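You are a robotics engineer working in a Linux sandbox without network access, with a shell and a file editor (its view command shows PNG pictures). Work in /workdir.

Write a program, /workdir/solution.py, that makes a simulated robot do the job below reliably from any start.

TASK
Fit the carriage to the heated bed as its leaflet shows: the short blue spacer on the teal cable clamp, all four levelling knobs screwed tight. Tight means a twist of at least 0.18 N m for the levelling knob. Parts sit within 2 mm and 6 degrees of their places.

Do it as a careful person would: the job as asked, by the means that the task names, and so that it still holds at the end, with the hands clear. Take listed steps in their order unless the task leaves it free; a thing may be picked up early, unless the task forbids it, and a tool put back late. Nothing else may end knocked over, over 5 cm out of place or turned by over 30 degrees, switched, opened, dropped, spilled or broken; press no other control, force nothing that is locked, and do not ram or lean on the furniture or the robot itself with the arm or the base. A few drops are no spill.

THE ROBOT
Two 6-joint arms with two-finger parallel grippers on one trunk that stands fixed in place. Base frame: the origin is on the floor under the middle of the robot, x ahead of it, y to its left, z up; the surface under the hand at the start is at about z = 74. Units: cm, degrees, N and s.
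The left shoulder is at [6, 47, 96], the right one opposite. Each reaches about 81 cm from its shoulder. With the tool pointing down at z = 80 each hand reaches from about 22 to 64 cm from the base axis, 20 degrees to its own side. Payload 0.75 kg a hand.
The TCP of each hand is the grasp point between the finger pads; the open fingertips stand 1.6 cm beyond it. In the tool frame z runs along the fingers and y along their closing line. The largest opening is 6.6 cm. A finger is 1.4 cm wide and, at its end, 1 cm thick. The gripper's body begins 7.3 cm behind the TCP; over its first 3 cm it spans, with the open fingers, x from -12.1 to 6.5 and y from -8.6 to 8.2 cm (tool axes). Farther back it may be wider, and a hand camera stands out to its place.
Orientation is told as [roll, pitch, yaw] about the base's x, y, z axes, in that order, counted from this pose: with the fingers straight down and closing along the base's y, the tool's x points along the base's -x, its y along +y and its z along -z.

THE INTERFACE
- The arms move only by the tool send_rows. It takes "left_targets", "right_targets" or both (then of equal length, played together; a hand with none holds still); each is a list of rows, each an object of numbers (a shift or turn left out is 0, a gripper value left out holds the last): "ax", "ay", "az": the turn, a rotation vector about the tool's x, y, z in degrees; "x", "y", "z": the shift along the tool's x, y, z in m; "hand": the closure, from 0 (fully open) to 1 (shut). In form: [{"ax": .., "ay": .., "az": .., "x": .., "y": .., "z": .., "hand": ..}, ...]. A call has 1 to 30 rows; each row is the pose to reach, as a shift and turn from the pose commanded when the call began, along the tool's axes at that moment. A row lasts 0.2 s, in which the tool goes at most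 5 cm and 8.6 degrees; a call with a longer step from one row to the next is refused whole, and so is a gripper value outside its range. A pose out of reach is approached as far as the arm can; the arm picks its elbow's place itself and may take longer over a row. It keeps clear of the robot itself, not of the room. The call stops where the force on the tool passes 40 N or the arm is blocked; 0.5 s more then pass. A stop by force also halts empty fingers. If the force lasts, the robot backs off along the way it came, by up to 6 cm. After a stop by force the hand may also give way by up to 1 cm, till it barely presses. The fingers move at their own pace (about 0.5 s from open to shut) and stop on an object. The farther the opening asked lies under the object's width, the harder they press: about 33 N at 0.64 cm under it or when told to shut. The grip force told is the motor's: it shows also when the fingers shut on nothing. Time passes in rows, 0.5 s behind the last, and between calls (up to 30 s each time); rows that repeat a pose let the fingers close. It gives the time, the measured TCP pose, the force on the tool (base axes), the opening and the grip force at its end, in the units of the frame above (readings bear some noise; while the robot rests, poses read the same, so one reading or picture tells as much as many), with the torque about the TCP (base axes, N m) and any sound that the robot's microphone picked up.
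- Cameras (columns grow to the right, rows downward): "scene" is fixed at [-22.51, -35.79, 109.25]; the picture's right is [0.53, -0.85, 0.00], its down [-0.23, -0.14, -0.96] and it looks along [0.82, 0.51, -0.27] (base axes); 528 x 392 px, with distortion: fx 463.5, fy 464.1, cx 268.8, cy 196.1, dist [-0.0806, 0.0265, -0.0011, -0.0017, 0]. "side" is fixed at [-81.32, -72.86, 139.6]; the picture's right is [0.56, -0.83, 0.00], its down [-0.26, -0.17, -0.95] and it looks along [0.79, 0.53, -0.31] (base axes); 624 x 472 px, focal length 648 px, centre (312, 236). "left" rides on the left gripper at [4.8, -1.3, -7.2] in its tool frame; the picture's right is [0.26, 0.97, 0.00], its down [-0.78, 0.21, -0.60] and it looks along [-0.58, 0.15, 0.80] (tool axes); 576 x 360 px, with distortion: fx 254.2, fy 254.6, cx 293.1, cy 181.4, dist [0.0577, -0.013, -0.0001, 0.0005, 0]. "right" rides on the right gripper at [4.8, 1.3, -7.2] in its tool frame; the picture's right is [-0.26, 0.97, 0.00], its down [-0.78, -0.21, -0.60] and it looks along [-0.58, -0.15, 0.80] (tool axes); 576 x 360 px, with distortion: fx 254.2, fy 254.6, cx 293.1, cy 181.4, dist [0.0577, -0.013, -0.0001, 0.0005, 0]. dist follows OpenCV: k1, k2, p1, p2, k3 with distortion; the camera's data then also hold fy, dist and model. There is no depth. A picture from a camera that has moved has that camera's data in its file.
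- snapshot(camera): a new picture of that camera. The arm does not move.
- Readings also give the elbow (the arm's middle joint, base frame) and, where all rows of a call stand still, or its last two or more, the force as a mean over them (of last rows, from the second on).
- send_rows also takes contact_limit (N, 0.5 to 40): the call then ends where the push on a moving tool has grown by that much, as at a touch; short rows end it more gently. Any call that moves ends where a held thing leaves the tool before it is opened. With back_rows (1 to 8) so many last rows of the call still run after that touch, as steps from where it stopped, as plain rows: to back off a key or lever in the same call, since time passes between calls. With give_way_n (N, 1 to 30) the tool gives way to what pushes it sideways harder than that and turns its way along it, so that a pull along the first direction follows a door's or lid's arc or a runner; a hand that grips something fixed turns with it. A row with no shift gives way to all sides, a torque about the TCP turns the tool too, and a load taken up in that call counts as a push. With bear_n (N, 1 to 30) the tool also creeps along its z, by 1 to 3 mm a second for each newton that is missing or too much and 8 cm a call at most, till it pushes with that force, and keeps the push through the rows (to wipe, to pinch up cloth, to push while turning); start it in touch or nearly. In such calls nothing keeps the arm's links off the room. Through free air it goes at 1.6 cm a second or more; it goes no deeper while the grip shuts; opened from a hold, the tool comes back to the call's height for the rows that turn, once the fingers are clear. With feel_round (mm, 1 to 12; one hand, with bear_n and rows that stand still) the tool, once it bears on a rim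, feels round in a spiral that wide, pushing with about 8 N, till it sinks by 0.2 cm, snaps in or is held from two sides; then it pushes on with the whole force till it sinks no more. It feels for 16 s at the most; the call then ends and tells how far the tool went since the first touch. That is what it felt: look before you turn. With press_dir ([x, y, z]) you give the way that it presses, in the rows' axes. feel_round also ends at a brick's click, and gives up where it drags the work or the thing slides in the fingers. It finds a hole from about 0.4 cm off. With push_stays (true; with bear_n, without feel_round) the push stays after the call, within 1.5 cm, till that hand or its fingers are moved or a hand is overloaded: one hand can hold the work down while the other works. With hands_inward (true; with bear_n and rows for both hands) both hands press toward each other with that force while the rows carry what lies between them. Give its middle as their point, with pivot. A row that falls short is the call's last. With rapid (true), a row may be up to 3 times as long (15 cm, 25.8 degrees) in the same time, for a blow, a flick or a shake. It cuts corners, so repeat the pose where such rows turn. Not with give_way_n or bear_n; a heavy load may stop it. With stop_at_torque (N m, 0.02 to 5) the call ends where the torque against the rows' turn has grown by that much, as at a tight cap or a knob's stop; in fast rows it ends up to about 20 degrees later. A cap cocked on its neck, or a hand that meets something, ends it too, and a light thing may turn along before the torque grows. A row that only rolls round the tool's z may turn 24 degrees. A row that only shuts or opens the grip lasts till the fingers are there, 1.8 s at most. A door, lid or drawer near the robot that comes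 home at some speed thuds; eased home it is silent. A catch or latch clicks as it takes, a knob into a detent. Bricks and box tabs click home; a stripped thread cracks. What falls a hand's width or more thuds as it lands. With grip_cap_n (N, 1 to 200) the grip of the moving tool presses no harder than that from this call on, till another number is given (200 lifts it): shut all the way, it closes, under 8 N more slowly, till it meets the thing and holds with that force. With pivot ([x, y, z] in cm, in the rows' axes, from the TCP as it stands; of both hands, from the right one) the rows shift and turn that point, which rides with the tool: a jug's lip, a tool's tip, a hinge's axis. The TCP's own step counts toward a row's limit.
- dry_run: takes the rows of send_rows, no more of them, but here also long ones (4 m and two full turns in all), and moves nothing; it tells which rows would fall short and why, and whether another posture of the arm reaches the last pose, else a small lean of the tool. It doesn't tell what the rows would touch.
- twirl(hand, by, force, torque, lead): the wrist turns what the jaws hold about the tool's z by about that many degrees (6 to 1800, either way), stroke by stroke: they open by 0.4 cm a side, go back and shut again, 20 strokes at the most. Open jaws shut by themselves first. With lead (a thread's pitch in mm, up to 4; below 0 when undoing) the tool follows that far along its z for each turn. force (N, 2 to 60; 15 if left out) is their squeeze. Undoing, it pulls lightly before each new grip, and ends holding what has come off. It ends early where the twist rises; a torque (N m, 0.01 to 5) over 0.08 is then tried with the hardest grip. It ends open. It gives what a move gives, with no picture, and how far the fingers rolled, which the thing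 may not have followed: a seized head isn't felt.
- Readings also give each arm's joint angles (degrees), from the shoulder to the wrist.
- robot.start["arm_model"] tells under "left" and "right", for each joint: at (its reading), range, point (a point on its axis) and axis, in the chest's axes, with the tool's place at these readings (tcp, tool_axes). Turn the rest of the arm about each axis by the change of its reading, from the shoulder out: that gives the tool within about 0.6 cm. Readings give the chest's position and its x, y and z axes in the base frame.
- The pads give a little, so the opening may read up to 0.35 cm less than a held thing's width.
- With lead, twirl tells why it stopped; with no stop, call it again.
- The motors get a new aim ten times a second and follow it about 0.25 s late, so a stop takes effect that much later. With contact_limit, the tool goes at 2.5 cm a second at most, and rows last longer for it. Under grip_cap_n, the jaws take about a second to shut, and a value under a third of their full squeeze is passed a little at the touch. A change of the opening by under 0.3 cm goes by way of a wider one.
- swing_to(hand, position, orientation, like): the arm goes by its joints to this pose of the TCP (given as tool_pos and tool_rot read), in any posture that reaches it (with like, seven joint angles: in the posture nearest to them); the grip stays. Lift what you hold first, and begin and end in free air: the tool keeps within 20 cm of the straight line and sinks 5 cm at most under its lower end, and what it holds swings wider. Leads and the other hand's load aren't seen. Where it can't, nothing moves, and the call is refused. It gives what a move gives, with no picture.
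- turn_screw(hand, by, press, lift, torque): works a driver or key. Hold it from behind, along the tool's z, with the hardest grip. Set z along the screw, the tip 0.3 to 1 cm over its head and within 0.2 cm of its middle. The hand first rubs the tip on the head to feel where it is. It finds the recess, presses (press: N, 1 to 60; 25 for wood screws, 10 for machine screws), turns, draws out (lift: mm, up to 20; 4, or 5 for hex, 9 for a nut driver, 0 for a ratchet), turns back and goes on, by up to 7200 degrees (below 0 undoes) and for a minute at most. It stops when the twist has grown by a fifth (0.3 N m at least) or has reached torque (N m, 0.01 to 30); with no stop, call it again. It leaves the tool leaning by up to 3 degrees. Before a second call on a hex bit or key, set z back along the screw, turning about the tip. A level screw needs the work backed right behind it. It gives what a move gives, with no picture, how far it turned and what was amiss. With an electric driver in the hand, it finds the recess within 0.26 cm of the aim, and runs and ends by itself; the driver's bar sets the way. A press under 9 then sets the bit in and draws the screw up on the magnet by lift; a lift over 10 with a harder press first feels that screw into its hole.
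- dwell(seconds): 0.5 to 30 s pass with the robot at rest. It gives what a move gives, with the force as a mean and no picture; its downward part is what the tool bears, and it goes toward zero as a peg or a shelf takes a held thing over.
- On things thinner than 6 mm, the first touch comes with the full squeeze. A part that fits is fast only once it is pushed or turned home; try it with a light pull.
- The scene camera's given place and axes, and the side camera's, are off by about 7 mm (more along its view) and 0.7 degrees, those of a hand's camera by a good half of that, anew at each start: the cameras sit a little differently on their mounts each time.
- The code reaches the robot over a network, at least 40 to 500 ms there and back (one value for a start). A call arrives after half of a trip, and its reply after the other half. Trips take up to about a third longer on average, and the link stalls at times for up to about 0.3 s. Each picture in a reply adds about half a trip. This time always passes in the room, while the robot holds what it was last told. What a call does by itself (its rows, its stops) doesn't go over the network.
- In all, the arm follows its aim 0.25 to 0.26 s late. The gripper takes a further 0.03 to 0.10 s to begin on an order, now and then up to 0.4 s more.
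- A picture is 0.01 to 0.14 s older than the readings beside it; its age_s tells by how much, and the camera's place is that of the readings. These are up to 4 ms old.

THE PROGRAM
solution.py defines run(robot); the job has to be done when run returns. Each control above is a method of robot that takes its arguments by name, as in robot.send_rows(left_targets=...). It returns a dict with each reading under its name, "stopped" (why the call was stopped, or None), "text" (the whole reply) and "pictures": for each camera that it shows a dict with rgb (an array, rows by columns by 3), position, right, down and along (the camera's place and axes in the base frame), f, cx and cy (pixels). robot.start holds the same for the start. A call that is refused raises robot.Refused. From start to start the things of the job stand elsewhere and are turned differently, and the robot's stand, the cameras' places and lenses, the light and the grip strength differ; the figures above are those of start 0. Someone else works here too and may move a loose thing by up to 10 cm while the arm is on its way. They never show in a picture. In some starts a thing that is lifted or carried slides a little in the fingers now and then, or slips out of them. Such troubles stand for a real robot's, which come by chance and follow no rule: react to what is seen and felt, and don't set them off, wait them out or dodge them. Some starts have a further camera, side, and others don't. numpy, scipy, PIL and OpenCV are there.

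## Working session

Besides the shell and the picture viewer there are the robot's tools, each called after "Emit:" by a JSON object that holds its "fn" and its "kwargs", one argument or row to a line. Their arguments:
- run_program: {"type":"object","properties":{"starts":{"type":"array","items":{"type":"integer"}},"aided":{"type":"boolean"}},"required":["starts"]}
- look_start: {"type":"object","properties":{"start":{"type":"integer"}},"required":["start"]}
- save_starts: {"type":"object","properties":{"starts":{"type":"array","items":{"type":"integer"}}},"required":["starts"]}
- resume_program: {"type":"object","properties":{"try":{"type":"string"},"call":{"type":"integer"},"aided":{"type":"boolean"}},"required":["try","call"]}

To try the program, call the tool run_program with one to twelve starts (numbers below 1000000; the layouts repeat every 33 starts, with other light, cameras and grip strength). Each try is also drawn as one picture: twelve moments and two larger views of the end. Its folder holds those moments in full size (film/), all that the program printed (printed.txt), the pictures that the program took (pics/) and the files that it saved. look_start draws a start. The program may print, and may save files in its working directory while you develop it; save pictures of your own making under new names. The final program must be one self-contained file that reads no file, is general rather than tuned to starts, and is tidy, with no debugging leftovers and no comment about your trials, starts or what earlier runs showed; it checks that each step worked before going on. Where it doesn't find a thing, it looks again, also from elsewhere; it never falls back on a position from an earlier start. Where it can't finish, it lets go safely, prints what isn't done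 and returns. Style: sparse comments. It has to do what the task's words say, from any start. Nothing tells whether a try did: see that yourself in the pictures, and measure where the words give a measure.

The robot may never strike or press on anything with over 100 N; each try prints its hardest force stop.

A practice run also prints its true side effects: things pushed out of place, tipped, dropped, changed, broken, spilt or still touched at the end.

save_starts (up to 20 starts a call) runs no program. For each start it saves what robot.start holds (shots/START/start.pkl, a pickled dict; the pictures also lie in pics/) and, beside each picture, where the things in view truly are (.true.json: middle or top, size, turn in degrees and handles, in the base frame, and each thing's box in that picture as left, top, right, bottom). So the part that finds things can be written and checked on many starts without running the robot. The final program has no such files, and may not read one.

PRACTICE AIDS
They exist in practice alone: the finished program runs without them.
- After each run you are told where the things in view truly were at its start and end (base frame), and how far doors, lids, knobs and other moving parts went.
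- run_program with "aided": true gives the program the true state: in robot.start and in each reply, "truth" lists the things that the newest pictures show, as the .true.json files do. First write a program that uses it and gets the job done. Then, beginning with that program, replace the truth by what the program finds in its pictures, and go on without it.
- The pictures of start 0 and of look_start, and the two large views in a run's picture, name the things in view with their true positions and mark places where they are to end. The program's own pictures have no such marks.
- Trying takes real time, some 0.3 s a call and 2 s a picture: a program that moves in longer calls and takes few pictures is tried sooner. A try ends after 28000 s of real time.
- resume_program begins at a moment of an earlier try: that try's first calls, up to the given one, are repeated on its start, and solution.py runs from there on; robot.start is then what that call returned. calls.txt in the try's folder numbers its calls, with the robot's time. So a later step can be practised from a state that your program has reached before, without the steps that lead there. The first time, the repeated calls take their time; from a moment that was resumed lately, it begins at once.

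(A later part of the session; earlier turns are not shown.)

```bash
cd /workdir; python3 dev/sum.py 028; for s in 2 35 101 134; do echo == $s; grep -a -A16 "CHECKPOINT carriage" runs/028_start$s/notes.txt | cut -c1-250 | head -20; done
```

```text
028_start2 
     129 the tall spacer is no longer there
     K(2224 s1 f11 0.51 z0.12 78.2) K(2228 s1 f9 0.49 z0.08 78.2) K(2288 s1 f5 0.43 z0.08 78.2) K(2204 s1 f6 0.43 z0.15 78.2) t1939 seeks1
028_start35 
     107 the tall spacer is no longer there
     K(2220 s1 f10 0.45 z0.17 78.2) K(2211 s1 f7 0.44 z0.22 78.2) K(2223 s1 f9 0.44 z0.01 78.2) K(2226 s1 f9 0.48 z0.08 78.2) t1804 seeks2
028_start101 K(2204 s1 f5 0.45 z0.14 78.2) K(2218 s1 f7 0.44 z0.2 78.2) K(2208 s1 f5 0.43 z0.06 78.2) K(2207 s1 f6 0.50 z0.09 78.2) t1776 seeks6
028_start134 
     102 the tall spacer is no longer there
     K(2228 s1 f11 0.45 z0.14 78.2) K(2211 s1 f6 0.48 z0.03 78.2) K(2205 s1 f4 0.44 z0.05 78.2) K(2198 s1 f4 0.43 z0.07 78.2) t1711 seeks2
== 2
 234  504 CHECKPOINT carriage
 234  504 slide [-3.2  -3.85  0.  ] right <[-5.8  -7.2   2.03] z[ 0.17  0.   -0.98] y-180>
 240  521 sliding [-0.1  -0.27  0.   -0.    0.   -0.  ] F[10.5, 12.4, -4.4] T[-0.14, 0.15, -0.05] gap1.44  TRUE [49.0, -2.9, 76.5] y-89 t0
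 244  526 slid [ 0.18  0.42 -0.01] TRUE [49.0, -2.9, 76.5] y-89 t0
 249  537 inspect carriage <[ 54.47 -25.49  76.98] z[-0.01 -0.1   0.99] y104> [0.89] TRUE [53.5, -25.4, 76.8] y14 t6
 249  537 plan carriage 7.22 right <[0.39 0.   1.19] z[-0.34  0.   -0.94] y90>
 252  544 hover carriage [0.01 0.04 0.08] 123 0.79 lean 20.00 right
 253  549 at [-0.05 -0.06  0.01] F[2.6, 1.0, 3.4] T[-0.14, 0.22, 0.04] gap6.19 
 256  553 picked <[0.44 0.   1.18] z[-0.34  0.   -0.94] y90> <[ 0.43 -0.    1.21] z[-0.35 -0.01 -0.94] y90> 79 0.68 F[-2.4, -1.0, -7.9] T[0.05, -0.21, 0.05] gap4.38 
 256  553 destination 5.52 <[0.  0.  3.1] z[0. 0. 1.] y180> 0
 261  564    offset [-0.09 -0.03  0.29] 0.10 [0.34 0.27 0.24 0.31] held [ 0.42 -0.    1.22] 20.47 93 0.80 bed 34 0.94 F [0.9 1.2 2.1] TRUE [48.5, -2.9, 79.5] y91 t1 TRUE [49.0, -2.9, 76.5] y-89 t0
 263  568    offset [-0.05 -0.13 -0.82] 0.16 [-0.8  -0.79 -0.84 -0.85] held [0.44 0.01 1.16] 20.12 93 0.80 bed 40 0.65 F [2.9 3.2 2.3] TRUE [48.6, -3.0, 78.3] y91 t0 TRUE [49.0, -2.9, 76.5] y-89 t0
 267  572    wider 179 26 237 -> 177 31 237 [-0.09 -0.13 -0.01  0.03 -0.21 -0.13]
 267  572 confirm True carriage [-0.01 -0.01  0.  ] 0.16 133 0.82 TRUE [48.5, -3.0, 78.2] y91 t0 TRUE [49.0, -2.9, 76.5] y-89 t0
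 267  572 CHECKPOINT levelling knob
 273  589 inspect levelling knob <[48.68 13.23 75.48] z[-0.01  0.02  1.  ] y25> [0.99 1.   0.99 0.99 0.99] TRUE [47.7, 13.2, 75.5] y-108 t0
 273  589 plan levelling knob 16.81 left <[ 0.39 -0.    1.41] z[ 0.31 -0.   -0.95] y-119>
== 35
 217  424 CHECKPOINT carriage
 217  424 slide [-3.21 -3.83  0.  ] right <[-5.83 -7.1   2.03] z[ 0.15  0.09 -0.98] y-150>
 223  441 sliding [-0.19 -0.36  0.   -0.    0.   -0.  ] F[10.4, 11.2, -3.5] T[-0.15, 0.1, -0.03] gap1.49  TRUE [49.2, -2.9, 76.5] y-90 t0
 224  442 sliding [ 0.11  0.03  0.   -0.    0.    0.  ] F[10.0, 12.6, -3.8] T[-0.13, 0.17, -0.05] gap1.49  TRUE [48.8, -3.3, 76.5] y-90 t0
 228  446 slid [-0.14  0.03 -0.01] TRUE [48.8, -3.3, 76.5] y-90 t0
 233  456 inspect carriage <[ 54.45 -25.54  76.96] z[-0.01 -0.1   1.  ] y104> [0.87] TRUE [53.5, -25.4, 76.8] y14 t6
 233  456 plan carriage 5.91 right <[0.39 0.   1.19] z[-0.34 -0.   -0.94] y90>
 236  462 hover carriage [-0.03  0.01  0.05] 100 0.79 lean 20.00 right
 237  467 at [-0.09  0.06 -0.04] F[2.2, 0.5, 2.6] T[-0.07, 0.21, -0.01] gap6.17 
 240  470 picked <[0.49 0.   1.22] z[-0.35  0.   -0.94] y90> <[0.46 0.02 1.2 ] z[-0.35  0.   -0.94] y90> 83 0.78 F[0.3, -1.0, -6.5] T[0.11, -0.18, 0.02] gap4.40 
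 240  470 destination 4.56 <[0.  0.  3.1] z[0. 0. 1.] y180> 0
 243  477 sight first 22 1 23
 250  488 sight first 23 2 26
 254  493 sight first 21 1 22
 256  495    offset [-0.12 -0.02  0.36] 0.14 [0.34 0.37 0.38 0.34] held [0.46 0.03 1.2 ] 20.76 99 0.95 bed 23 0.96 F [0.9 2.3 2.9] TRUE [48.4, -3.3, 79.5] y90 t0 TRUE [48.8, -3.3, 76.5] y-90 t0
 258  498 sight first 22 1 23
 260  500    offset [-0.02 -0.06  0.33] 0.08 [0.26 0.4  0.41 0.26] held [0.46 0.01 1.17] 20.23 98 0.93 bed 22 0.92 F [1.5 2.9 0.8] TRUE [48.4, -3.3, 79.5] y90 t0 TRUE [48.8, -3.3, 76.5] y-90 t0
== 101
 208  390 CHECKPOINT carriage
 208  390 slide [-3.19 -3.85  0.  ] right <[-5.8  -7.2   2.03] z[ 0.17  0.   -0.98] y180>
 214  406 sliding [-0.18 -0.49 -0.   -0.    0.    0.  ] F[10.6, 12.7, -4.3] T[-0.12, 0.12, -0.07] gap1.47  TRUE [49.2, -2.7, 76.5] y-90 t0
 215  408 sliding [ 0.03  0.03 -0.   -0.    0.    0.  ] F[9.8, 12.2, -4.0] T[-0.17, 0.12, -0.06] gap1.47  TRUE [48.9, -3.1, 76.5] y-90 t0
 219  412 slid [0.01 0.28 0.  ] TRUE [48.9, -3.1, 76.5] y-89 t0
 224  422 inspect carriage <[ 54.51 -25.45  76.97] z[-0.01 -0.1   1.  ] y104> [0.86] TRUE [53.5, -25.4, 76.8] y14 t6
 224  422 plan carriage 6.73 right <[0.39 0.   1.19] z[-0.34  0.   -0.94] y90>
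 227  428 hover carriage [-0.01 -0.    0.07] 101 0.78 lean 20.00 right
 228  432 at [-0.05  0.03 -0.1 ] F[2.8, 1.3, 2.4] T[-0.09, 0.23, -0.03] gap6.19 
 231  436 picked <[0.45 0.   1.29] z[-0.34 -0.   -0.94] y90> <[0.46 0.03 1.32] z[-0.35 -0.   -0.94] y90> 81 0.72 F[-1.0, -1.3, -7.5] T[0.1, -0.18, -0.03] gap4.35 
 231  436 destination 5.24 <[0.  0.  3.1] z[0. 0. 1.] y180> 0
 234  442 sight first 24 1 31
 241  453 sight first 24 0 24
 245  458 sight first 22 2 34
 247  459    offset [-0.01  0.07  0.28] 0.08 [0.31 0.24 0.24 0.32] held [0.47 0.04 1.31] 20.57 98 0.88 bed 24 0.69 F [-1.4  0.   1.7] TRUE [48.5, -3.0, 79.5] y91 t0 TRUE [48.9, -3.1, 76.5] y-89 t0
 249  462 sight first 19 1 34
 251  463    offset [ 0.09  0.09 -0.08] 0.15 [-0.09 -0.14 -0.07 -0.03] held [0.47 0.04 1.3 ] 20.86 101 0.91 bed 19 0.56 F [ 3.5  1.9 12.3] TRUE [48.6, -3.0, 79.1] y90 t0 TRUE [48.9, -3.1, 76.5] y-89 t0
== 134
 207  392 CHECKPOINT carriage
 207  392 slide [-3.18 -3.86  0.  ] right <[-5.81 -7.15  2.03] z[ 0.17  0.04 -0.98] y-165>
 213  408 sliding [ 0.09 -0.52  0.   -0.    0.   -0.  ] F[11.6, 12.9, -3.8] T[-0.15, 0.12, -0.06] gap1.46  TRUE [49.0, -2.8, 76.5] y-91 t0
 214  409 sliding [ 0.26 -0.12  0.   -0.    0.   -0.01] F[7.6, 11.9, -4.8] T[0.22, -0.11, -0.03] gap1.46  TRUE [48.7, -3.1, 76.5] y-90 t0
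 218  413 slid [-0.12  0.21 -0.01] TRUE [48.7, -3.1, 76.5] y-90 t0
 223  423 inspect carriage <[ 54.5  -25.61  76.99] z[-0.01 -0.1   1.  ] y104> [0.92] TRUE [53.5, -25.4, 76.8] y14 t6
 223  423 plan carriage 5.95 right <[ 0.39 -0.    1.19] z[-0.34  0.   -0.94] y90>
 226  429 hover carriage [-0.07  0.01  0.03] 97 0.75 lean 20.00 right
 227  434 at [ 0.01 -0.01  0.03] F[1.1, 0.0, 2.8] T[-0.11, 0.18, 0.02] gap6.17 
 230  437 picked <[0.37 0.   1.15] z[-0.34 -0.   -0.94] y90> <[0.4  0.   1.13] z[-0.35 -0.   -0.94] y90> 84 0.80 F[-1.1, -0.6, -7.6] T[0.08, -0.15, -0.03] gap4.37 
 230  437 destination 4.65 <[0.  0.  3.1] z[0. 0. 1.] y180> 0
 233  443 sight first 17 0 29
 240  454 sight first 20 0 23
 244  458 sight first 5 0 16
 246  460    offset [ 0.03 -0.16  0.22] 0.17 [0.21 0.31 0.22 0.13] held [ 0.41 -0.01  1.1 ] 20.01 92 0.88 bed 6 0.27 F [-2.7 -1.2  1.4] TRUE [48.3, -3.2, 79.4] y90 t1 TRUE [48.7, -3.1, 76.5] y-90 t0
 248  463 sight first 12 0 28
 250  464    offset [-0.04 -0.03  0.23] 0.06 [0.25 0.27 0.21 0.19] held [ 0.41 -0.02  1.1 ] 19.93 93 0.89 bed 7 0.30 F [-2.  -1.3  1.5] TRUE [48.3, -3.1, 79.4] y89 t1 TRUE [48.7, -3.1, 76.5] y-90 t0
```

```bash
cd /workdir; for s in 35 101 134; do echo == $s; grep -a -A60 "CHECKPOINT carriage" runs/028_start$s/notes.txt | sed -n '12,60p' | sed '/CHECKPOINT lev/,$d' | cut -c1-250; done; cat tmp/shots.py; cat dev/fits.py
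```

```text
== 35
 243  477 sight first 22 1 23
 250  488 sight first 23 2 26
 254  493 sight first 21 1 22
 256  495    offset [-0.12 -0.02  0.36] 0.14 [0.34 0.37 0.38 0.34] held [0.46 0.03 1.2 ] 20.76 99 0.95 bed 23 0.96 F [0.9 2.3 2.9] TRUE [48.4, -3.3, 79.5] y90 t0 TRUE [48.8, -3.3, 76.5] y-90 t0
 258  498 sight first 22 1 23
 260  500    offset [-0.02 -0.06  0.33] 0.08 [0.26 0.4  0.41 0.26] held [0.46 0.01 1.17] 20.23 98 0.93 bed 22 0.92 F [1.5 2.9 0.8] TRUE [48.4, -3.3, 79.5] y90 t0 TRUE [48.8, -3.3, 76.5] y-90 t0
 262  503    offset [-0.39 -0.12 -0.99] 0.43 [-0.99 -0.93 -1.   -1.05] held [0.46 0.02 1.18] 20.44 85 0.81 bed 54 0.98 F [ 0.6 -0.6  0.9] TRUE [48.5, -3.4, 78.2] y90 t0 TRUE [48.8, -3.3, 76.5] y-90 t0
 266  507 confirm True carriage [-0.01 -0.01 -0.  ] 0.32 114 0.83 TRUE [48.5, -3.4, 78.2] y90 t0 TRUE [48.8, -3.3, 76.5] y-90 t0
== 101
 234  442 sight first 24 1 31
 241  453 sight first 24 0 24
 245  458 sight first 22 2 34
 247  459    offset [-0.01  0.07  0.28] 0.08 [0.31 0.24 0.24 0.32] held [0.47 0.04 1.31] 20.57 98 0.88 bed 24 0.69 F [-1.4  0.   1.7] TRUE [48.5, -3.0, 79.5] y91 t0 TRUE [48.9, -3.1, 76.5] y-89 t0
 249  462 sight first 19 1 34
 251  463    offset [ 0.09  0.09 -0.08] 0.15 [-0.09 -0.14 -0.07 -0.03] held [0.47 0.04 1.3 ] 20.86 101 0.91 bed 19 0.56 F [ 3.5  1.9 12.3] TRUE [48.6, -3.0, 79.1] y90 t0 TRUE [48.9, -3.1, 76.5] y-89 t0
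 252  467 STOPPED F[-7.2, -6.3, 1.5] T[0.39, -0.36, -0.09] gap4.35 ['the right tool went since the first touch: [-0.01, -0.01, -0.95]', 'stopped in row 3 (right hand): it sank and bears again, or is held from two sides; the commande']
 253  467    wider 45 7 58 -> 54 2 62 [ 0.95  0.13 -0.02  0.01 -0.1  -0.29]
 253  467    offset [-0.86 -0.04 -0.97] 0.86 [-1.01 -0.99 -0.94 -0.96] held [0.48 0.04 1.28] 21.23 87 0.78 bed 54 0.87 F [-7.2 -6.3  1.5] TRUE [48.6, -3.0, 78.2] y90 t0 TRUE [48.9, -3.0, 76.5] y-90 t0
 255  470 reset [ 0.02 -0.81  0.19 -0.26 -0.39  0.08] F[-7.0, -4.5, -0.1] T[0.19, -0.15, -0.08] gap4.35 
 257  473 sight first 17 0 34
 259  474    offset [-0.03  0.01  0.3 ] 0.04 [0.33 0.27 0.26 0.32] held [0.48 0.04 1.29] 21.42 99 0.89 bed 14 0.42 F [2.  2.7 2. ] TRUE [49.4, -2.9, 79.5] y90 t0 TRUE [48.9, -3.0, 76.5] y-90 t0
 261  477 sight first 15 1 32
 263  479    offset [0.14 0.07 0.07] 0.15 [0.07 0.03 0.07 0.11] held [0.48 0.04 1.28] 21.82 104 0.94 bed 15 0.47 F [-4.  -4.5 10.9] TRUE [49.6, -2.8, 79.2] y90 t0 TRUE [48.9, -3.0, 76.5] y-90 t0
 264  485 STOPPED F[-8.7, -7.3, 0.4] T[0.34, -0.02, -0.04] gap4.35 ['the right tool went since the first touch: [0.18, 0.25, -0.57]', 'stopped in row 3 (right hand): it sank and bears again, or is held from two sides; the commande']
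 265  485    offset [ 1.19  0.31 -0.46] 1.45 [-0.02 -0.96 -0.9   0.03] held [0.51 0.04 1.21] 25.70 100 0.89 bed 43 0.90 F [-8.7 -7.3  0.4] TRUE [49.8, -2.7, 78.7] y89 t4 TRUE [49.0, -3.0, 76.5] y-90 t0
 267  487 reset [-0.01 -0.5  -0.03 -0.17 -0.25  0.21] F[-0.2, -0.4, 1.0] T[0.03, 0.03, -0.02] gap4.35 
 269  490 sight first 19 0 35
 271  492    offset [-0.17 -0.08  0.02] 0.22 [-0.    0.07  0.04 -0.04] held [0.51 0.04 1.22] 25.18 99 0.88 bed 19 0.53 F [-11.2  -8.1   0.6] TRUE [48.4, -3.1, 79.2] y91 t0 TRUE [49.0, -3.0, 76.5] y-90 t0
 273  495    offset [ 0.14 -0.03  0.62] 0.19 [0.61 0.61 0.63 0.63] held [0.5  0.04 1.22] 25.19 97 0.87 bed 29 0.74 F [-1.9 -1.6  1.6] TRUE [48.7, -3.0, 79.8] y91 t0 TRUE [49.0, -3.0, 76.5] y-90 t0
 275  499 sight first 21 0 32
 277  500    offset [ 0.02 -0.08  0.43] 0.08 [0.42 0.43 0.45 0.43] held [0.5  0.04 1.22] 25.12 99 0.88 bed 21 0.66 F [-4.1 -2.7  1.3] TRUE [48.6, -3.0, 79.6] y91 t0 TRUE [49.0, -3.0, 76.5] y-90 t0
 279  503 sight first 20 1 31
 281  504    offset [ 0.14 -0.02 -0.11] 0.22 [-0.11 -0.14 -0.11 -0.08] held [0.51 0.04 1.21] 25.69 100 0.89 bed 21 0.66 F [-2.7 -3.2  9.4] TRUE [48.7, -3.0, 79.1] y91 t0 TRUE [49.0, -3.0, 76.5] y-90 t0
 282  509 STOPPED F[-6.2, -5.5, 2.6] T[0.38, -0.25, -0.15] gap4.35 ['the right tool went since the first touch: [-0.07, -0.08, -0.93]', 'stopped in row 3 (right hand): it sank and bears again, or is held from two sides; the commande']
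 283  509 sight first 8 0 36
 285  510    offset [ 0.06 -0.08 -1.02] 0.21 [-1.03 -1.04 -1.02 -1.  ] held [0.52 0.05 1.19] 26.64 104 0.93 bed 9 0.25 F [-4.6 -4.   0.3] TRUE [48.6, -3.0, 78.2] y90 t0 TRUE [49.0, -3.0, 76.5] y-90 t0
 286  511 reset [ 0.    0.05 -0.08 -0.01  0.06  0.09] F[0.1, -0.4, 7.2] T[0.01, 0.21, 0.16] gap4.35 
 290  515 confirm True carriage [ 0. -0.  0.] 0.24 122 0.81 TRUE [48.6, -3.0, 78.2] y90 t0 TRUE [49.0, -3.0, 76.5] y-90 t0
== 134
 233  443 sight first 17 0 29
 240  454 sight first 20 0 23
 244  458 sight first 5 0 16
 246  460    offset [ 0.03 -0.16  0.22] 0.17 [0.21 0.31 0.22 0.13] held [ 0.41 -0.01  1.1 ] 20.01 92 0.88 bed 6 0.27 F [-2.7 -1.2  1.4] TRUE [48.3, -3.2, 79.4] y90 t1 TRUE [48.7, -3.1, 76.5] y-90 t0
 248  463 sight first 12 0 28
 250  464    offset [-0.04 -0.03  0.23] 0.06 [0.25 0.27 0.21 0.19] held [ 0.41 -0.02  1.1 ] 19.93 93 0.89 bed 7 0.30 F [-2.  -1.3  1.5] TRUE [48.3, -3.1, 79.4] y89 t1 TRUE [48.7, -3.1, 76.5] y-90 t0
 252  467    offset [-0.11 -0.14 -0.84] 0.18 [-0.8  -0.89 -0.88 -0.8 ] held [ 0.41 -0.    1.12] 20.27 86 0.82 bed 36 0.62 F [0.3 2.2 2.1] TRUE [48.3, -3.2, 78.4] y90 t0 TRUE [48.7, -3.1, 76.5] y-90 t0
 256  471 confirm True carriage [-0.02  0.14  0.01] 0.34 110 0.85 TRUE [48.2, -3.2, 78.2] y90 t0 TRUE [48.7, -3.2, 76.5] y-90 t0
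import sys,pickle; sys.path.insert(0,'dev')
from ana import load
import numpy as np
from PIL import Image, ImageDraw
L=load('runs/'+sys.argv[1]); cam=sys.argv[2]; ns=[int(x) for x in sys.argv[3].split(',')]
ims=[]
for n in ns:
    r=L[n][2]; p=r.get('pictures') or {}
    print(n,L[n][0],list(p))
    if cam in p:
        im=Image.fromarray(np.uint8(p[cam]['rgb'])); ImageDraw.Draw(im).text((5,5),str(n),fill=(255,255,0)); ims.append(im)
if ims:
    w,h=ims[0].size; c=min(3,len(ims)); S=Image.new('RGB',(w*c,h*((len(ims)+c-1)//c)))
    for i,im in enumerate(ims): S.paste(im,(w*(i%c),h*(i//c)))
    S.save('tmp/shots.png')
import sys,zlib,types; sys.path.insert(0,'/workdir/dev')
from sol import *
from ana import load
class Run:
    def __init__(s,name):
        s.name=name; L=load('/workdir/runs/'+name); s.F=[]
        f=open('/workdir/runs/%s/fits.pkl'%name,'rb')
        while 1:
            try: s.F.append(pickle.load(f))
            except EOFError: break
        first=int(open('/workdir/runs/%s/notes.txt'%name).read().split()[0]) if L[0][2]['t']>0 else 0
        s.pics={i+first:r['pictures'][kw['camera']] for i,(n,kw,r) in enumerate(L) if n=='snapshot'}
        s.truth={i+first:r.get('truth') for i,(n,kw,r) in enumerate(L) if n=='snapshot'}
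    def at(s,n,who=None): return [f for f in s.F if f['n']==n and (who is None or who in f['who'])]
    def view(s,f):
        v=View(s.pics[f['n']],f['gains']); v.free=np.float32(np.unpackbits(np.frombuffer(zlib.decompress(f['mask']),np.uint8)).reshape(360,576))
        v.camera=f['camera']; v.gap=f['gap']; v.arm=types.SimpleNamespace(hand=f['hand'],gains=f['gains'],side=f['side']); return v
def draw(v,T,marks,text='',scale=2,crop=None,gamma=0.75):
    im=np.uint8(255*(np.clip(v.rgb,0,255)/255)**gamma)[:,:,::-1]; im=cv2.resize(im,None,fx=scale,fy=scale,interpolation=cv2.INTER_CUBIC).copy()
    m=cv2.resize(np.uint8(v.free),None,fx=scale,fy=scale,interpolation=0); cv2.drawContours(im,cv2.findContours(m,cv2.RETR_LIST,1)[0],-1,(0,255,255),1)
    pts,found,normal,good=marks
    if len(pts):
      uv=v.project(carry(T,pts)); e=np.abs(((found-uv)*normal).sum(1))
      for u,g,x in zip(uv,good,e): cv2.circle(im,tuple(np.int32((u+.5)*scale)),2,(0,255,0) if g and x<1 else (255,0,255) if g else (255,80,0),-1)
    if crop:
        x,y=np.int32(v.project(T[:3,3])*scale); r=crop*scale; im=cv2.copyMakeBorder(im,r,r,r,r,0)[y:y+2*r,x:x+2*r].copy()
    cv2.putText(im,text,(5,24),0,.8,(255,255,255),2); return im
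def sheet(ims,cols,out,scale=1):
    ims=ims+[ims[0]*0]*(-len(ims)%cols); im=np.vstack([np.hstack(ims[i:i+cols]) for i in range(0,len(ims),cols)])
    cv2.imwrite('/workdir/tmp/'+out,cv2.resize(im,None,fx=scale,fy=scale,interpolation=cv2.INTER_AREA))
if __name__=='__main__':
    who=sys.argv[1]; ims=[]
    for a in sys.argv[2:]:
        name,ns=a.split(':'); R=Run(name)
        for n in map(int,ns.split(',')):
            fs=R.at(n,who); f=fs[0] if who=='refine' else max(fs,key=lambda f:f['share'])
            ims.append(draw(R.view(f),f['frame']@f['pose'],f['marks'],'%s %d %d %.2f'%(name[4:],n,f['hits'],f['share']),*((2,None) if who=='refine' else (4,60))))
    sheet(ims,*((2,'fits.png',.7) if who=='refine' else (3,'fits.png',1)))
```

```bash
cd /workdir; python3 dev/fits.py refine 028_start134:246,252 028_start101:247,253,259,285; grep -a -H -A0 "plan carriage" runs/02[2578]_*/notes.txt | awk '{print $1,$6,$0}' | sed -E 's/ runs.*z\[/ z[/' | while read a b c; do d=${a%%/notes*}; n=$(sed -n '/CHECKPOINT carriage/,/CHECKPOINT lev/p' $d/notes.txt | grep -a -c "sight first"); k=$(sed -n '/CHECKPOINT carriage/,/CHECKPOINT lev/p' $d/notes.txt | grep -a -c "offset"); l=$(grep -a "hover carriage" $d/notes.txt | tail -1 | sed 's/.*lean//'); echo $l $d $b unseen $n offsets $k; done | sort -n | uniq | grep -v inf
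```

```text
-34.00 right runs/022_start14 8.62 unseen 0 offsets 6
-34.00 right runs/022_start31 9.60 unseen 0 offsets 4
-34.00 right runs/022_start4 8.40 unseen 0 offsets 5
-34.00 right runs/025_start10 9.81 unseen 0 offsets 3
-34.00 right runs/025_start24 10.11 unseen 0 offsets 5
-34.00 right runs/027_start0 8.19 unseen 0 offsets 3
-34.00 right runs/027_start4 8.27 unseen 0 offsets 3
-34.00 right runs/027_start68 12.04 unseen 0 offsets 4
-34.00 right runs/027_start68 12.63 unseen 0 offsets 4
-28.00 right runs/022_start5 5.10 unseen 0 offsets 4
-28.00 right runs/025_start15 5.18 unseen 0 offsets 4
-28.00 right runs/025_start18 4.14 unseen 0 offsets 3
-28.00 right runs/025_start22 5.23 unseen 0 offsets 3
-28.00 right runs/027_start3 4.66 unseen 0 offsets 3
-28.00 right runs/027_start30 4.79 unseen 0 offsets 4
-28.00 right runs/027_start5 5.09 unseen 0 offsets 4
-20.00 right runs/022_start20 3.06 unseen 0 offsets 2
-20.00 right runs/022_start27 2.62 unseen 0 offsets 4
-20.00 right runs/022_start6 8.45 unseen 0 offsets 4
-20.00 right runs/022_start8 3.00 unseen 0 offsets 3
-20.00 right runs/022_start9 2.98 unseen 0 offsets 3
-20.00 right runs/025_start16 2.62 unseen 0 offsets 6
-20.00 right runs/025_start19 3.03 unseen 0 offsets 2
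-20.00 right runs/025_start23 2.79 unseen 0 offsets 3
-20.00 right runs/025_start26 3.19 unseen 0 offsets 2
-20.00 right runs/025_start6 8.31 unseen 0 offsets 4
-20.00 right runs/027_start1 3.00 unseen 0 offsets 3
-20.00 right runs/027_start28 2.70 unseen 0 offsets 3
-20.00 right runs/027_start29 2.78 unseen 0 offsets 2
-20.00 right runs/027_start32 3.13 unseen 0 offsets 2
-10.00 right runs/022_start12 2.98 unseen 0 offsets 2
-10.00 right runs/022_start21 2.79 unseen 0 offsets 3
-10.00 right runs/025_start13 2.96 unseen 0 offsets 4
-10.00 right runs/025_start17 2.72 unseen 0 offsets 2
-- -- unseen 0 offsets 0
20.00 right runs/022_start11 5.98 unseen 0 offsets 2
20.00 right runs/028_start101 6.73 unseen 10 offsets 11
20.00 right runs/028_start134 5.95 unseen 4 offsets 3
20.00 right runs/028_start2 7.22 unseen 0 offsets 2
20.00 right runs/028_start35 5.91 unseen 4 offsets 3sed: unrecognized option '--/notes.txt'
Usage: sed [OPTION]... {script-only-if-no-other-script} [input-file]...

  -n, --quiet, --silent
                 suppress automatic printing of pattern space
      --debug
                 annotate program execution
  -e script, --expression=script
                 add the script to the commands to be executed
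  -f script-file, --file=script-file
                 add the contents of script-file to the commands to be executed
  --follow-symlinks
                 follow symlinks when processing in place
  -i[SUFFIX], --in-place[=SUFFIX]
                 edit files in place (makes backup if SUFFIX supplied)
  -l N, --line-length=N
                 specify the desired line-wrap length for the 'l' command
  --posix
                 disable all GNU extensions.
  -E, -r, --regexp-extended
                 use extended regular expressions in the script
                 (for portability use POSIX -E).
  -s, --separate
                 consider files as separate rather than as a single,
                 continuous long stream.
      --sandbox
                 operate in sandbox mode (disable e/r/w commands).
  -u, --unbuffered
                 load minimal amounts of data from the input files and flush
                 the output buffers more often
  -z, --null-data
                 separate lines by NUL characters
      --help     display this help and exit
      --version  output version information and exit

If no -e, --expression, -f, or --file option is given, then the first
non-option argument is taken as the sed script to interpret.  All
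remaining arguments are names of input files; if no input files are
specified, then the standard input is read.

GNU sed home page: <https://www.gnu.org/software/sed/>.
General help using GNU software: <https://www.gnu.org/gethelp/>.
sed: unrecognized option '--/notes.txt'
Usage: sed [OPTION]... {script-only-if-no-other-script} [input-file]...

  -n, --quiet, --silent
                 suppress automatic printing of pattern space
      --debug
                 annotate program execution
  -e script, --expression=script
                 add the script to the commands to be executed
  -f script-file, --file=script-file
                 add the contents of script-file to the commands to be executed
  --follow-symlinks
                 follow symlinks when processing in place
  -i[SUFFIX], --in-place[=SUFFIX]
                 edit files in place (makes backup if SUFFIX supplied)
  -l N, --line-length=N
                 specify the desired line-wrap length for the 'l' command
  --posix
                 disable all GNU extensions.
  -E, -r, --regexp-extended
                 use extended regular expressions in the script
                 (for portability use POSIX -E).
  -s, --separate
                 consider files as separate rather than as a single,
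                 continuous long stream.
      --sandbox
                 operate in sandbox mode (disable e/r/w commands).
  -u, --unbuffered
                 load minimal amounts of data from the input files and flush
                 the output buffers more often
  -z, --null-data
                 separate lines by NUL characters
      --help     display this help and exit
      --version  output version information and exit

If no -e, --expression, -f, or --file option is given, then the first
non-option argument is taken as the sed script to interpret.  All
remaining arguments are names of input files; if no input files are
specified, then the standard input is read.

GNU sed home page: <https://www.gnu.org/software/sed/>.
General help using GNU software: <https://www.gnu.org/gethelp/>.
grep: unrecognized option '--/notes.txt'
Usage: grep [OPTION]... PATTERNS [FILE]...
Try 'grep --help' for more information.
sed: unrecognized option '--/notes.txt'
Usage: sed [OPTION]... {script-only-if-no-other-script} [input-file]...

  -n, --quiet, --silent
                 suppress automatic printing of pattern space
      --debug
                 annotate program execution
  -e script, --expression=script
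                 add the script to the commands to be executed
  -f script-file, --file=script-file
                 add the contents of script-file to the commands to be executed
  --follow-symlinks
                 follow symlinks when processing in place
  -i[SUFFIX], --in-place[=SUFFIX]
                 edit files in place (makes backup if SUFFIX supplied)
  -l N, --line-length=N
                 specify the desired line-wrap length for the 'l' command
  --posix
                 disable all GNU extensions.
  -E, -r, --regexp-extended
                 use extended regular expressions in the script
                 (for portability use POSIX -E).
  -s, --separate
                 consider files as separate rather than as a single,
                 continuous long stream.
      --sandbox
                 operate in sandbox mode (disable e/r/w commands).
  -u, --unbuffered
                 load minimal amounts of data from the input files and flush
                 the output buffers more often
  -z, --null-data
                 separate lines by NUL characters
      --help     display this help and exit
      --version  output version information and exit

If no -e, --expression, -f, or --file option is given, then the first
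non-option argument is taken as the sed script to interpret.  All
remaining arguments are names of input files; if no input files are
specified, then the standard input is read.

GNU sed home page: <https://www.gnu.org/software/sed/>.
General help using GNU software: <https://www.gnu.org/gethelp/>.
sed: unrecognized option '--/notes.txt'
Usage: sed [OPTION]... {script-only-if-no-other-script} [input-file]...

  -n, --quiet, --silent
                 suppress automatic printing of pattern space
      --debug
                 annotate program execution
  -e script, --expression=script
                 add the script to the commands to be executed
  -f script-file, --file=script-file
                 add the contents of script-file to the commands to be executed
  --follow-symlinks
                 follow symlinks when processing in place
  -i[SUFFIX], --in-place[=SUFFIX]
                 edit files in place (makes backup if SUFFIX supplied)
  -l N, --line-length=N
                 specify the desired line-wrap length for the 'l' command
  --posix
                 disable all GNU extensions.
  -E, -r, --regexp-extended
                 use extended regular expressions in the script
                 (for portability use POSIX -E).
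  -s, --separate
                 consider files as separate rather than as a single,
                 continuous long stream.
      --sandbox
                 operate in sandbox mode (disable e/r/w commands).
  -u, --unbuffered
                 load minimal amounts of data from the input files and flush
                 the output buffers more often
  -z, --null-data
                 separate lines by NUL characters
      --help     display this help and exit
      --version  output version information and exit

If no -e, --expression, -f, or --file option is given, then the first
non-option argument is taken as the sed script to interpret.  All
remaining arguments are names of input files; if no input files are
specified, then the standard input is read.

GNU sed home page: <https://www.gnu.org/software/sed/>.
General help using GNU software: <https://www.gnu.org/gethelp/>.
grep: unrecognized option '--/notes.txt'
Usage: grep [OPTION]... PATTERNS [FILE]...
Try 'grep --help' for more information.
sed: unrecognized option '--/notes.txt'
Usage: sed [OPTION]... {script-only-if-no-other-script} [input-file]...

  -n, --quiet, --silent
                 suppress automatic printing of pattern space
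      --debug
                 annotate program execution
  -e script, --expression=script
                 add the script to the commands to be executed
  -f script-file, --file=script-file
                 add the contents of script-file to the commands to be executed
  --follow-symlinks
                 follow symlinks when processing in place
  -i[SUFFIX], --in-place[=SUFFIX]
                 edit files in place (makes backup if SUFFIX supplied)
  -l N, --line-length=N
                 specify the desired line-wrap length for the 'l' command
  --posix
                 disable all GNU extensions.
  -E, -r, --regexp-extended
                 use extended regular expressions in the script
                 (for portability use POSIX -E).
  -s, --separate
                 consider files as separate rather than as a single,
                 continuous long stream.
      --sandbox
                 operate in sandbox mode (disable e/r/w commands).
  -u, --unbuffered
                 load minimal amounts of data from the input files and flush
                 the output buffers more often
  -z, --null-data
                 separate lines by NUL characters
      --help     display this help and exit
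      --version  output version information and exit

If no -e, --expression, -f, or --file option is given, then the first
non-option argument is taken as the sed script to interpret.  All
remaining arguments are names of input files; if no input files are
specified, then the standard input is read.

GNU sed home page: <https://www.gnu.org/software/sed/>.
General help using GNU software: <https://www.gnu.org/gethelp/>.
sed: unrecognized option '--/notes.txt'
Usage: sed [OPTION]... {script-only-if-no-other-script} [input-file]...

  -n, --quiet, --silent
                 suppress automatic printing of pattern space
      --debug
                 annotate program execution
  -e script, --expression=script
                 add the script to the commands to be executed
  -f script-file, --file=script-file
                 add the contents of script-file to the commands to be executed
  --follow-symlinks
                 follow symlinks when processing in place
  -i[SUFFIX], --in-place[=SUFFIX]
                 edit files in place (makes backup if SUFFIX supplied)
  -l N, --line-length=N
                 specify the desired line-wrap length for the 'l' command
  --posix
                 disable all GNU extensions.
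  -E, -r, --regexp-extended
                 use extended regular expressions in the script
                 (for portability use POSIX -E).
  -s, --separate
                 consider files as separate rather than as a single,
                 continuous long stream.
      --sandbox
                 operate in sandbox mode (disable e/r/w commands).
  -u, --unbuffered
                 load minimal amounts of data from the input files and flush
                 the output buffers more often
  -z, --null-data
                 separate lines by NUL characters
      --help     display this help and exit
      --version  output version information and exit

If no -e, --expression, -f, or --file option is given, then the first
non-option argument is taken as the sed script to interpret.  All
remaining arguments are names of input files; if no input files are
specified, then the standard input is read.

GNU sed home page: <https://www.gnu.org/software/sed/>.
General help using GNU software: <https://www.gnu.org/gethelp/>.
grep: unrecognized option '--/notes.txt'
Usage: grep [OPTION]... PATTERNS [FILE]...
Try 'grep --help' for more information.
sed: unrecognized option '--/notes.txt'
Usage: sed [OPTION]... {script-only-if-no-other-script} [input-file]...

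  -n, --quiet, --silent
                 suppress automatic printing of pattern space
      --debug
                 annotate program execution
  -e script, --expression=script
                 add the script to the commands to be executed
  -f script-file, --file=script-file
                 add the contents of script-file to the commands to be executed
  --follow-symlinks
                 follow symlinks when processing in place
  -i[SUFFIX], --in-place[=SUFFIX]
                 edit files in place (makes backup if SUFFIX supplied)
  -l N, --line-length=N
                 specify the desired line-wrap length for the 'l' command
  --posix
                 disable all GNU extensions.
  -E, -r, --regexp-extended
                 use extended regular expressions in the script
                 (for portability use POSIX -E).
  -s, --separate
                 consider files as separate rather than as a single,
                 continuous long stream.
      --sandbox
                 operate in sandbox mode (disable e/r/w commands).
  -u, --unbuffered
                 load minimal amounts of data from the input files and flush
                 the output buffers more often
  -z, --null-data
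                 separate lines by NUL characters
      --help     display this help and exit
      --version  output version information and exit

If no -e, --expression, -f, or --file option is given, then the first
non-option argument is taken as the sed script to interpret.  All
remaining arguments are names of input files; if no input files are
specified, then the standard input is read.

GNU sed home page: <https://www.gnu.org/software/sed/>.
General help using GNU software: <https://www.gnu.org/gethelp/>.
sed: unrecognized option '--/notes.txt'
Usage: sed [OPTION]... {script-only-if-no-other-script} [input-file]...

  -n, --quiet, --silent
                 suppress automatic printing of pattern space
      --debug
                 annotate program execution
  -e script, --expression=script
                 add the script to the commands to be executed
  -f script-file, --file=script-file
                 add the contents of script-file to the commands to be executed
  --follow-symlinks
                 follow symlinks when processing in place
  -i[SUFFIX], --in-place[=SUFFIX]
                 edit files in place (makes backup if SUFFIX supplied)
  -l N, --line-length=N
                 specify the desired line-wrap length for the 'l' command
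< truncated lines 321-4380 >
... buffers more often
  -z, --null-data
                 separate lines by NUL characters
      --help     display this help and exit
      --version  output version information and exit

If no -e, --expression, -f, or --file option is given, then the first
non-option argument is taken as the sed script to interpret.  All
remaining arguments are names of input files; if no input files are
specified, then the standard input is read.

GNU sed home page: <https://www.gnu.org/software/sed/>.
General help using GNU software: <https://www.gnu.org/gethelp/>.
sed: unrecognized option '--/notes.txt'
Usage: sed [OPTION]... {script-only-if-no-other-script} [input-file]...

  -n, --quiet, --silent
                 suppress automatic printing of pattern space
      --debug
                 annotate program execution
  -e script, --expression=script
                 add the script to the commands to be executed
  -f script-file, --file=script-file
                 add the contents of script-file to the commands to be executed
  --follow-symlinks
                 follow symlinks when processing in place
  -i[SUFFIX], --in-place[=SUFFIX]
                 edit files in place (makes backup if SUFFIX supplied)
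  -l N, --line-length=N
                 specify the desired line-wrap length for the 'l' command
  --posix
                 disable all GNU extensions.
  -E, -r, --regexp-extended
                 use extended regular expressions in the script
                 (for portability use POSIX -E).
  -s, --separate
                 consider files as separate rather than as a single,
                 continuous long stream.
      --sandbox
                 operate in sandbox mode (disable e/r/w commands).
  -u, --unbuffered
                 load minimal amounts of data from the input files and flush
                 the output buffers more often
  -z, --null-data
                 separate lines by NUL characters
      --help     display this help and exit
      --version  output version information and exit

If no -e, --expression, -f, or --file option is given, then the first
non-option argument is taken as the sed script to interpret.  All
remaining arguments are names of input files; if no input files are
specified, then the standard input is read.

GNU sed home page: <https://www.gnu.org/software/sed/>.
General help using GNU software: <https://www.gnu.org/gethelp/>.
grep: unrecognized option '--/notes.txt'
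Usage: grep [OPTION]... PATTERNS [FILE]...
Try 'grep --help' for more information.
sed: unrecognized option '--/notes.txt'
Usage: sed [OPTION]... {script-only-if-no-other-script} [input-file]...

  -n, --quiet, --silent
                 suppress automatic printing of pattern space
      --debug
                 annotate program execution
  -e script, --expression=script
                 add the script to the commands to be executed
  -f script-file, --file=script-file
                 add the contents of script-file to the commands to be executed
  --follow-symlinks
                 follow symlinks when processing in place
  -i[SUFFIX], --in-place[=SUFFIX]
                 edit files in place (makes backup if SUFFIX supplied)
  -l N, --line-length=N
                 specify the desired line-wrap length for the 'l' command
  --posix
                 disable all GNU extensions.
  -E, -r, --regexp-extended
                 use extended regular expressions in the script
                 (for portability use POSIX -E).
  -s, --separate
                 consider files as separate rather than as a single,
                 continuous long stream.
      --sandbox
                 operate in sandbox mode (disable e/r/w commands).
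  -u, --unbuffered
                 load minimal amounts of data from the input files and flush
                 the output buffers more often
  -z, --null-data
                 separate lines by NUL characters
      --help     display this help and exit
      --version  output version information and exit

If no -e, --expression, -f, or --file option is given, then the first
non-option argument is taken as the sed script to interpret.  All
remaining arguments are names of input files; if no input files are
specified, then the standard input is read.

GNU sed home page: <https://www.gnu.org/software/sed/>.
General help using GNU software: <https://www.gnu.org/gethelp/>.
sed: unrecognized option '--/notes.txt'
Usage: sed [OPTION]... {script-only-if-no-other-script} [input-file]...

  -n, --quiet, --silent
                 suppress automatic printing of pattern space
      --debug
                 annotate program execution
  -e script, --expression=script
                 add the script to the commands to be executed
  -f script-file, --file=script-file
                 add the contents of script-file to the commands to be executed
  --follow-symlinks
                 follow symlinks when processing in place
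  -i[SUFFIX], --in-place[=SUFFIX]
                 edit files in place (makes backup if SUFFIX supplied)
  -l N, --line-length=N
                 specify the desired line-wrap length for the 'l' command
  --posix
                 disable all GNU extensions.
  -E, -r, --regexp-extended
                 use extended regular expressions in the script
                 (for portability use POSIX -E).
  -s, --separate
                 consider files as separate rather than as a single,
                 continuous long stream.
      --sandbox
                 operate in sandbox mode (disable e/r/w commands).
  -u, --unbuffered
                 load minimal amounts of data from the input files and flush
                 the output buffers more often
  -z, --null-data
                 separate lines by NUL characters
      --help     display this help and exit
      --version  output version information and exit

If no -e, --expression, -f, or --file option is given, then the first
non-option argument is taken as the sed script to interpret.  All
remaining arguments are names of input files; if no input files are
specified, then the standard input is read.

GNU sed home page: <https://www.gnu.org/software/sed/>.
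General help using GNU software: <https://www.gnu.org/gethelp/>.
grep: unrecognized option '--/notes.txt'
Usage: grep [OPTION]... PATTERNS [FILE]...
Try 'grep --help' for more information.
sed: unrecognized option '--/notes.txt'
Usage: sed [OPTION]... {script-only-if-no-other-script} [input-file]...

  -n, --quiet, --silent
                 suppress automatic printing of pattern space
      --debug
                 annotate program execution
  -e script, --expression=script
                 add the script to the commands to be executed
  -f script-file, --file=script-file
                 add the contents of script-file to the commands to be executed
  --follow-symlinks
                 follow symlinks when processing in place
  -i[SUFFIX], --in-place[=SUFFIX]
                 edit files in place (makes backup if SUFFIX supplied)
  -l N, --line-length=N
                 specify the desired line-wrap length for the 'l' command
  --posix
                 disable all GNU extensions.
  -E, -r, --regexp-extended
                 use extended regular expressions in the script
                 (for portability use POSIX -E).
  -s, --separate
                 consider files as separate rather than as a single,
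                 continuous long stream.
      --sandbox
                 operate in sandbox mode (disable e/r/w commands).
  -u, --unbuffered
                 load minimal amounts of data from the input files and flush
                 the output buffers more often
  -z, --null-data
                 separate lines by NUL characters
      --help     display this help and exit
      --version  output version information and exit

If no -e, --expression, -f, or --file option is given, then the first
non-option argument is taken as the sed script to interpret.  All
remaining arguments are names of input files; if no input files are
specified, then the standard input is read.

GNU sed home page: <https://www.gnu.org/software/sed/>.
General help using GNU software: <https://www.gnu.org/gethelp/>.
sed: unrecognized option '--/notes.txt'
Usage: sed [OPTION]... {script-only-if-no-other-script} [input-file]...

  -n, --quiet, --silent
                 suppress automatic printing of pattern space
      --debug
                 annotate program execution
  -e script, --expression=script
                 add the script to the commands to be executed
  -f script-file, --file=script-file
                 add the contents of script-file to the commands to be executed
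  --follow-symlinks
                 follow symlinks when processing in place
  -i[SUFFIX], --in-place[=SUFFIX]
                 edit files in place (makes backup if SUFFIX supplied)
  -l N, --line-length=N
                 specify the desired line-wrap length for the 'l' command
  --posix
                 disable all GNU extensions.
  -E, -r, --regexp-extended
                 use extended regular expressions in the script
                 (for portability use POSIX -E).
  -s, --separate
                 consider files as separate rather than as a single,
                 continuous long stream.
      --sandbox
                 operate in sandbox mode (disable e/r/w commands).
  -u, --unbuffered
                 load minimal amounts of data from the input files and flush
                 the output buffers more often
  -z, --null-data
                 separate lines by NUL characters
      --help     display this help and exit
      --version  output version information and exit

If no -e, --expression, -f, or --file option is given, then the first
non-option argument is taken as the sed script to interpret.  All
remaining arguments are names of input files; if no input files are
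specified, then the standard input is read.

GNU sed home page: <https://www.gnu.org/software/sed/>.
General help using GNU software: <https://www.gnu.org/gethelp/>.
grep: unrecognized option '--/notes.txt'
Usage: grep [OPTION]... PATTERNS [FILE]...
Try 'grep --help' for more information.
sed: unrecognized option '--/notes.txt'
Usage: sed [OPTION]... {script-only-if-no-other-script} [input-file]...

  -n, --quiet, --silent
                 suppress automatic printing of pattern space
      --debug
                 annotate program execution
  -e script, --expression=script
                 add the script to the commands to be executed
  -f script-file, --file=script-file
                 add the contents of script-file to the commands to be executed
  --follow-symlinks
                 follow symlinks when processing in place
  -i[SUFFIX], --in-place[=SUFFIX]
                 edit files in place (makes backup if SUFFIX supplied)
  -l N, --line-length=N
                 specify the desired line-wrap length for the 'l' command
  --posix
                 disable all GNU extensions.
  -E, -r, --regexp-extended
                 use extended regular expressions in the script
                 (for portability use POSIX -E).
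  -s, --separate
                 consider files as separate rather than as a single,
                 continuous long stream.
      --sandbox
                 operate in sandbox mode (disable e/r/w commands).
  -u, --unbuffered
                 load minimal amounts of data from the input files and flush
                 the output buffers more often
  -z, --null-data
                 separate lines by NUL characters
      --help     display this help and exit
      --version  output version information and exit

If no -e, --expression, -f, or --file option is given, then the first
non-option argument is taken as the sed script to interpret.  All
remaining arguments are names of input files; if no input files are
specified, then the standard input is read.

GNU sed home page: <https://www.gnu.org/software/sed/>.
General help using GNU software: <https://www.gnu.org/gethelp/>.
sed: unrecognized option '--/notes.txt'
Usage: sed [OPTION]... {script-only-if-no-other-script} [input-file]...

  -n, --quiet, --silent
                 suppress automatic printing of pattern space
      --debug
                 annotate program execution
  -e script, --expression=script
                 add the script to the commands to be executed
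  -f script-file, --file=script-file
                 add the contents of script-file to the commands to be executed
  --follow-symlinks
                 follow symlinks when processing in place
  -i[SUFFIX], --in-place[=SUFFIX]
                 edit files in place (makes backup if SUFFIX supplied)
  -l N, --line-length=N
                 specify the desired line-wrap length for the 'l' command
  --posix
                 disable all GNU extensions.
  -E, -r, --regexp-extended
                 use extended regular expressions in the script
                 (for portability use POSIX -E).
  -s, --separate
                 consider files as separate rather than as a single,
                 continuous long stream.
      --sandbox
                 operate in sandbox mode (disable e/r/w commands).
  -u, --unbuffered
                 load minimal amounts of data from the input files and flush
                 the output buffers more often
  -z, --null-data
                 separate lines by NUL characters
      --help     display this help and exit
      --version  output version information and exit

If no -e, --expression, -f, or --file option is given, then the first
non-option argument is taken as the sed script to interpret.  All
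remaining arguments are names of input files; if no input files are
specified, then the standard input is read.

GNU sed home page: <https://www.gnu.org/software/sed/>.
General help using GNU software: <https://www.gnu.org/gethelp/>.
grep: unrecognized option '--/notes.txt'
Usage: grep [OPTION]... PATTERNS [FILE]...
Try 'grep --help' for more information.
```

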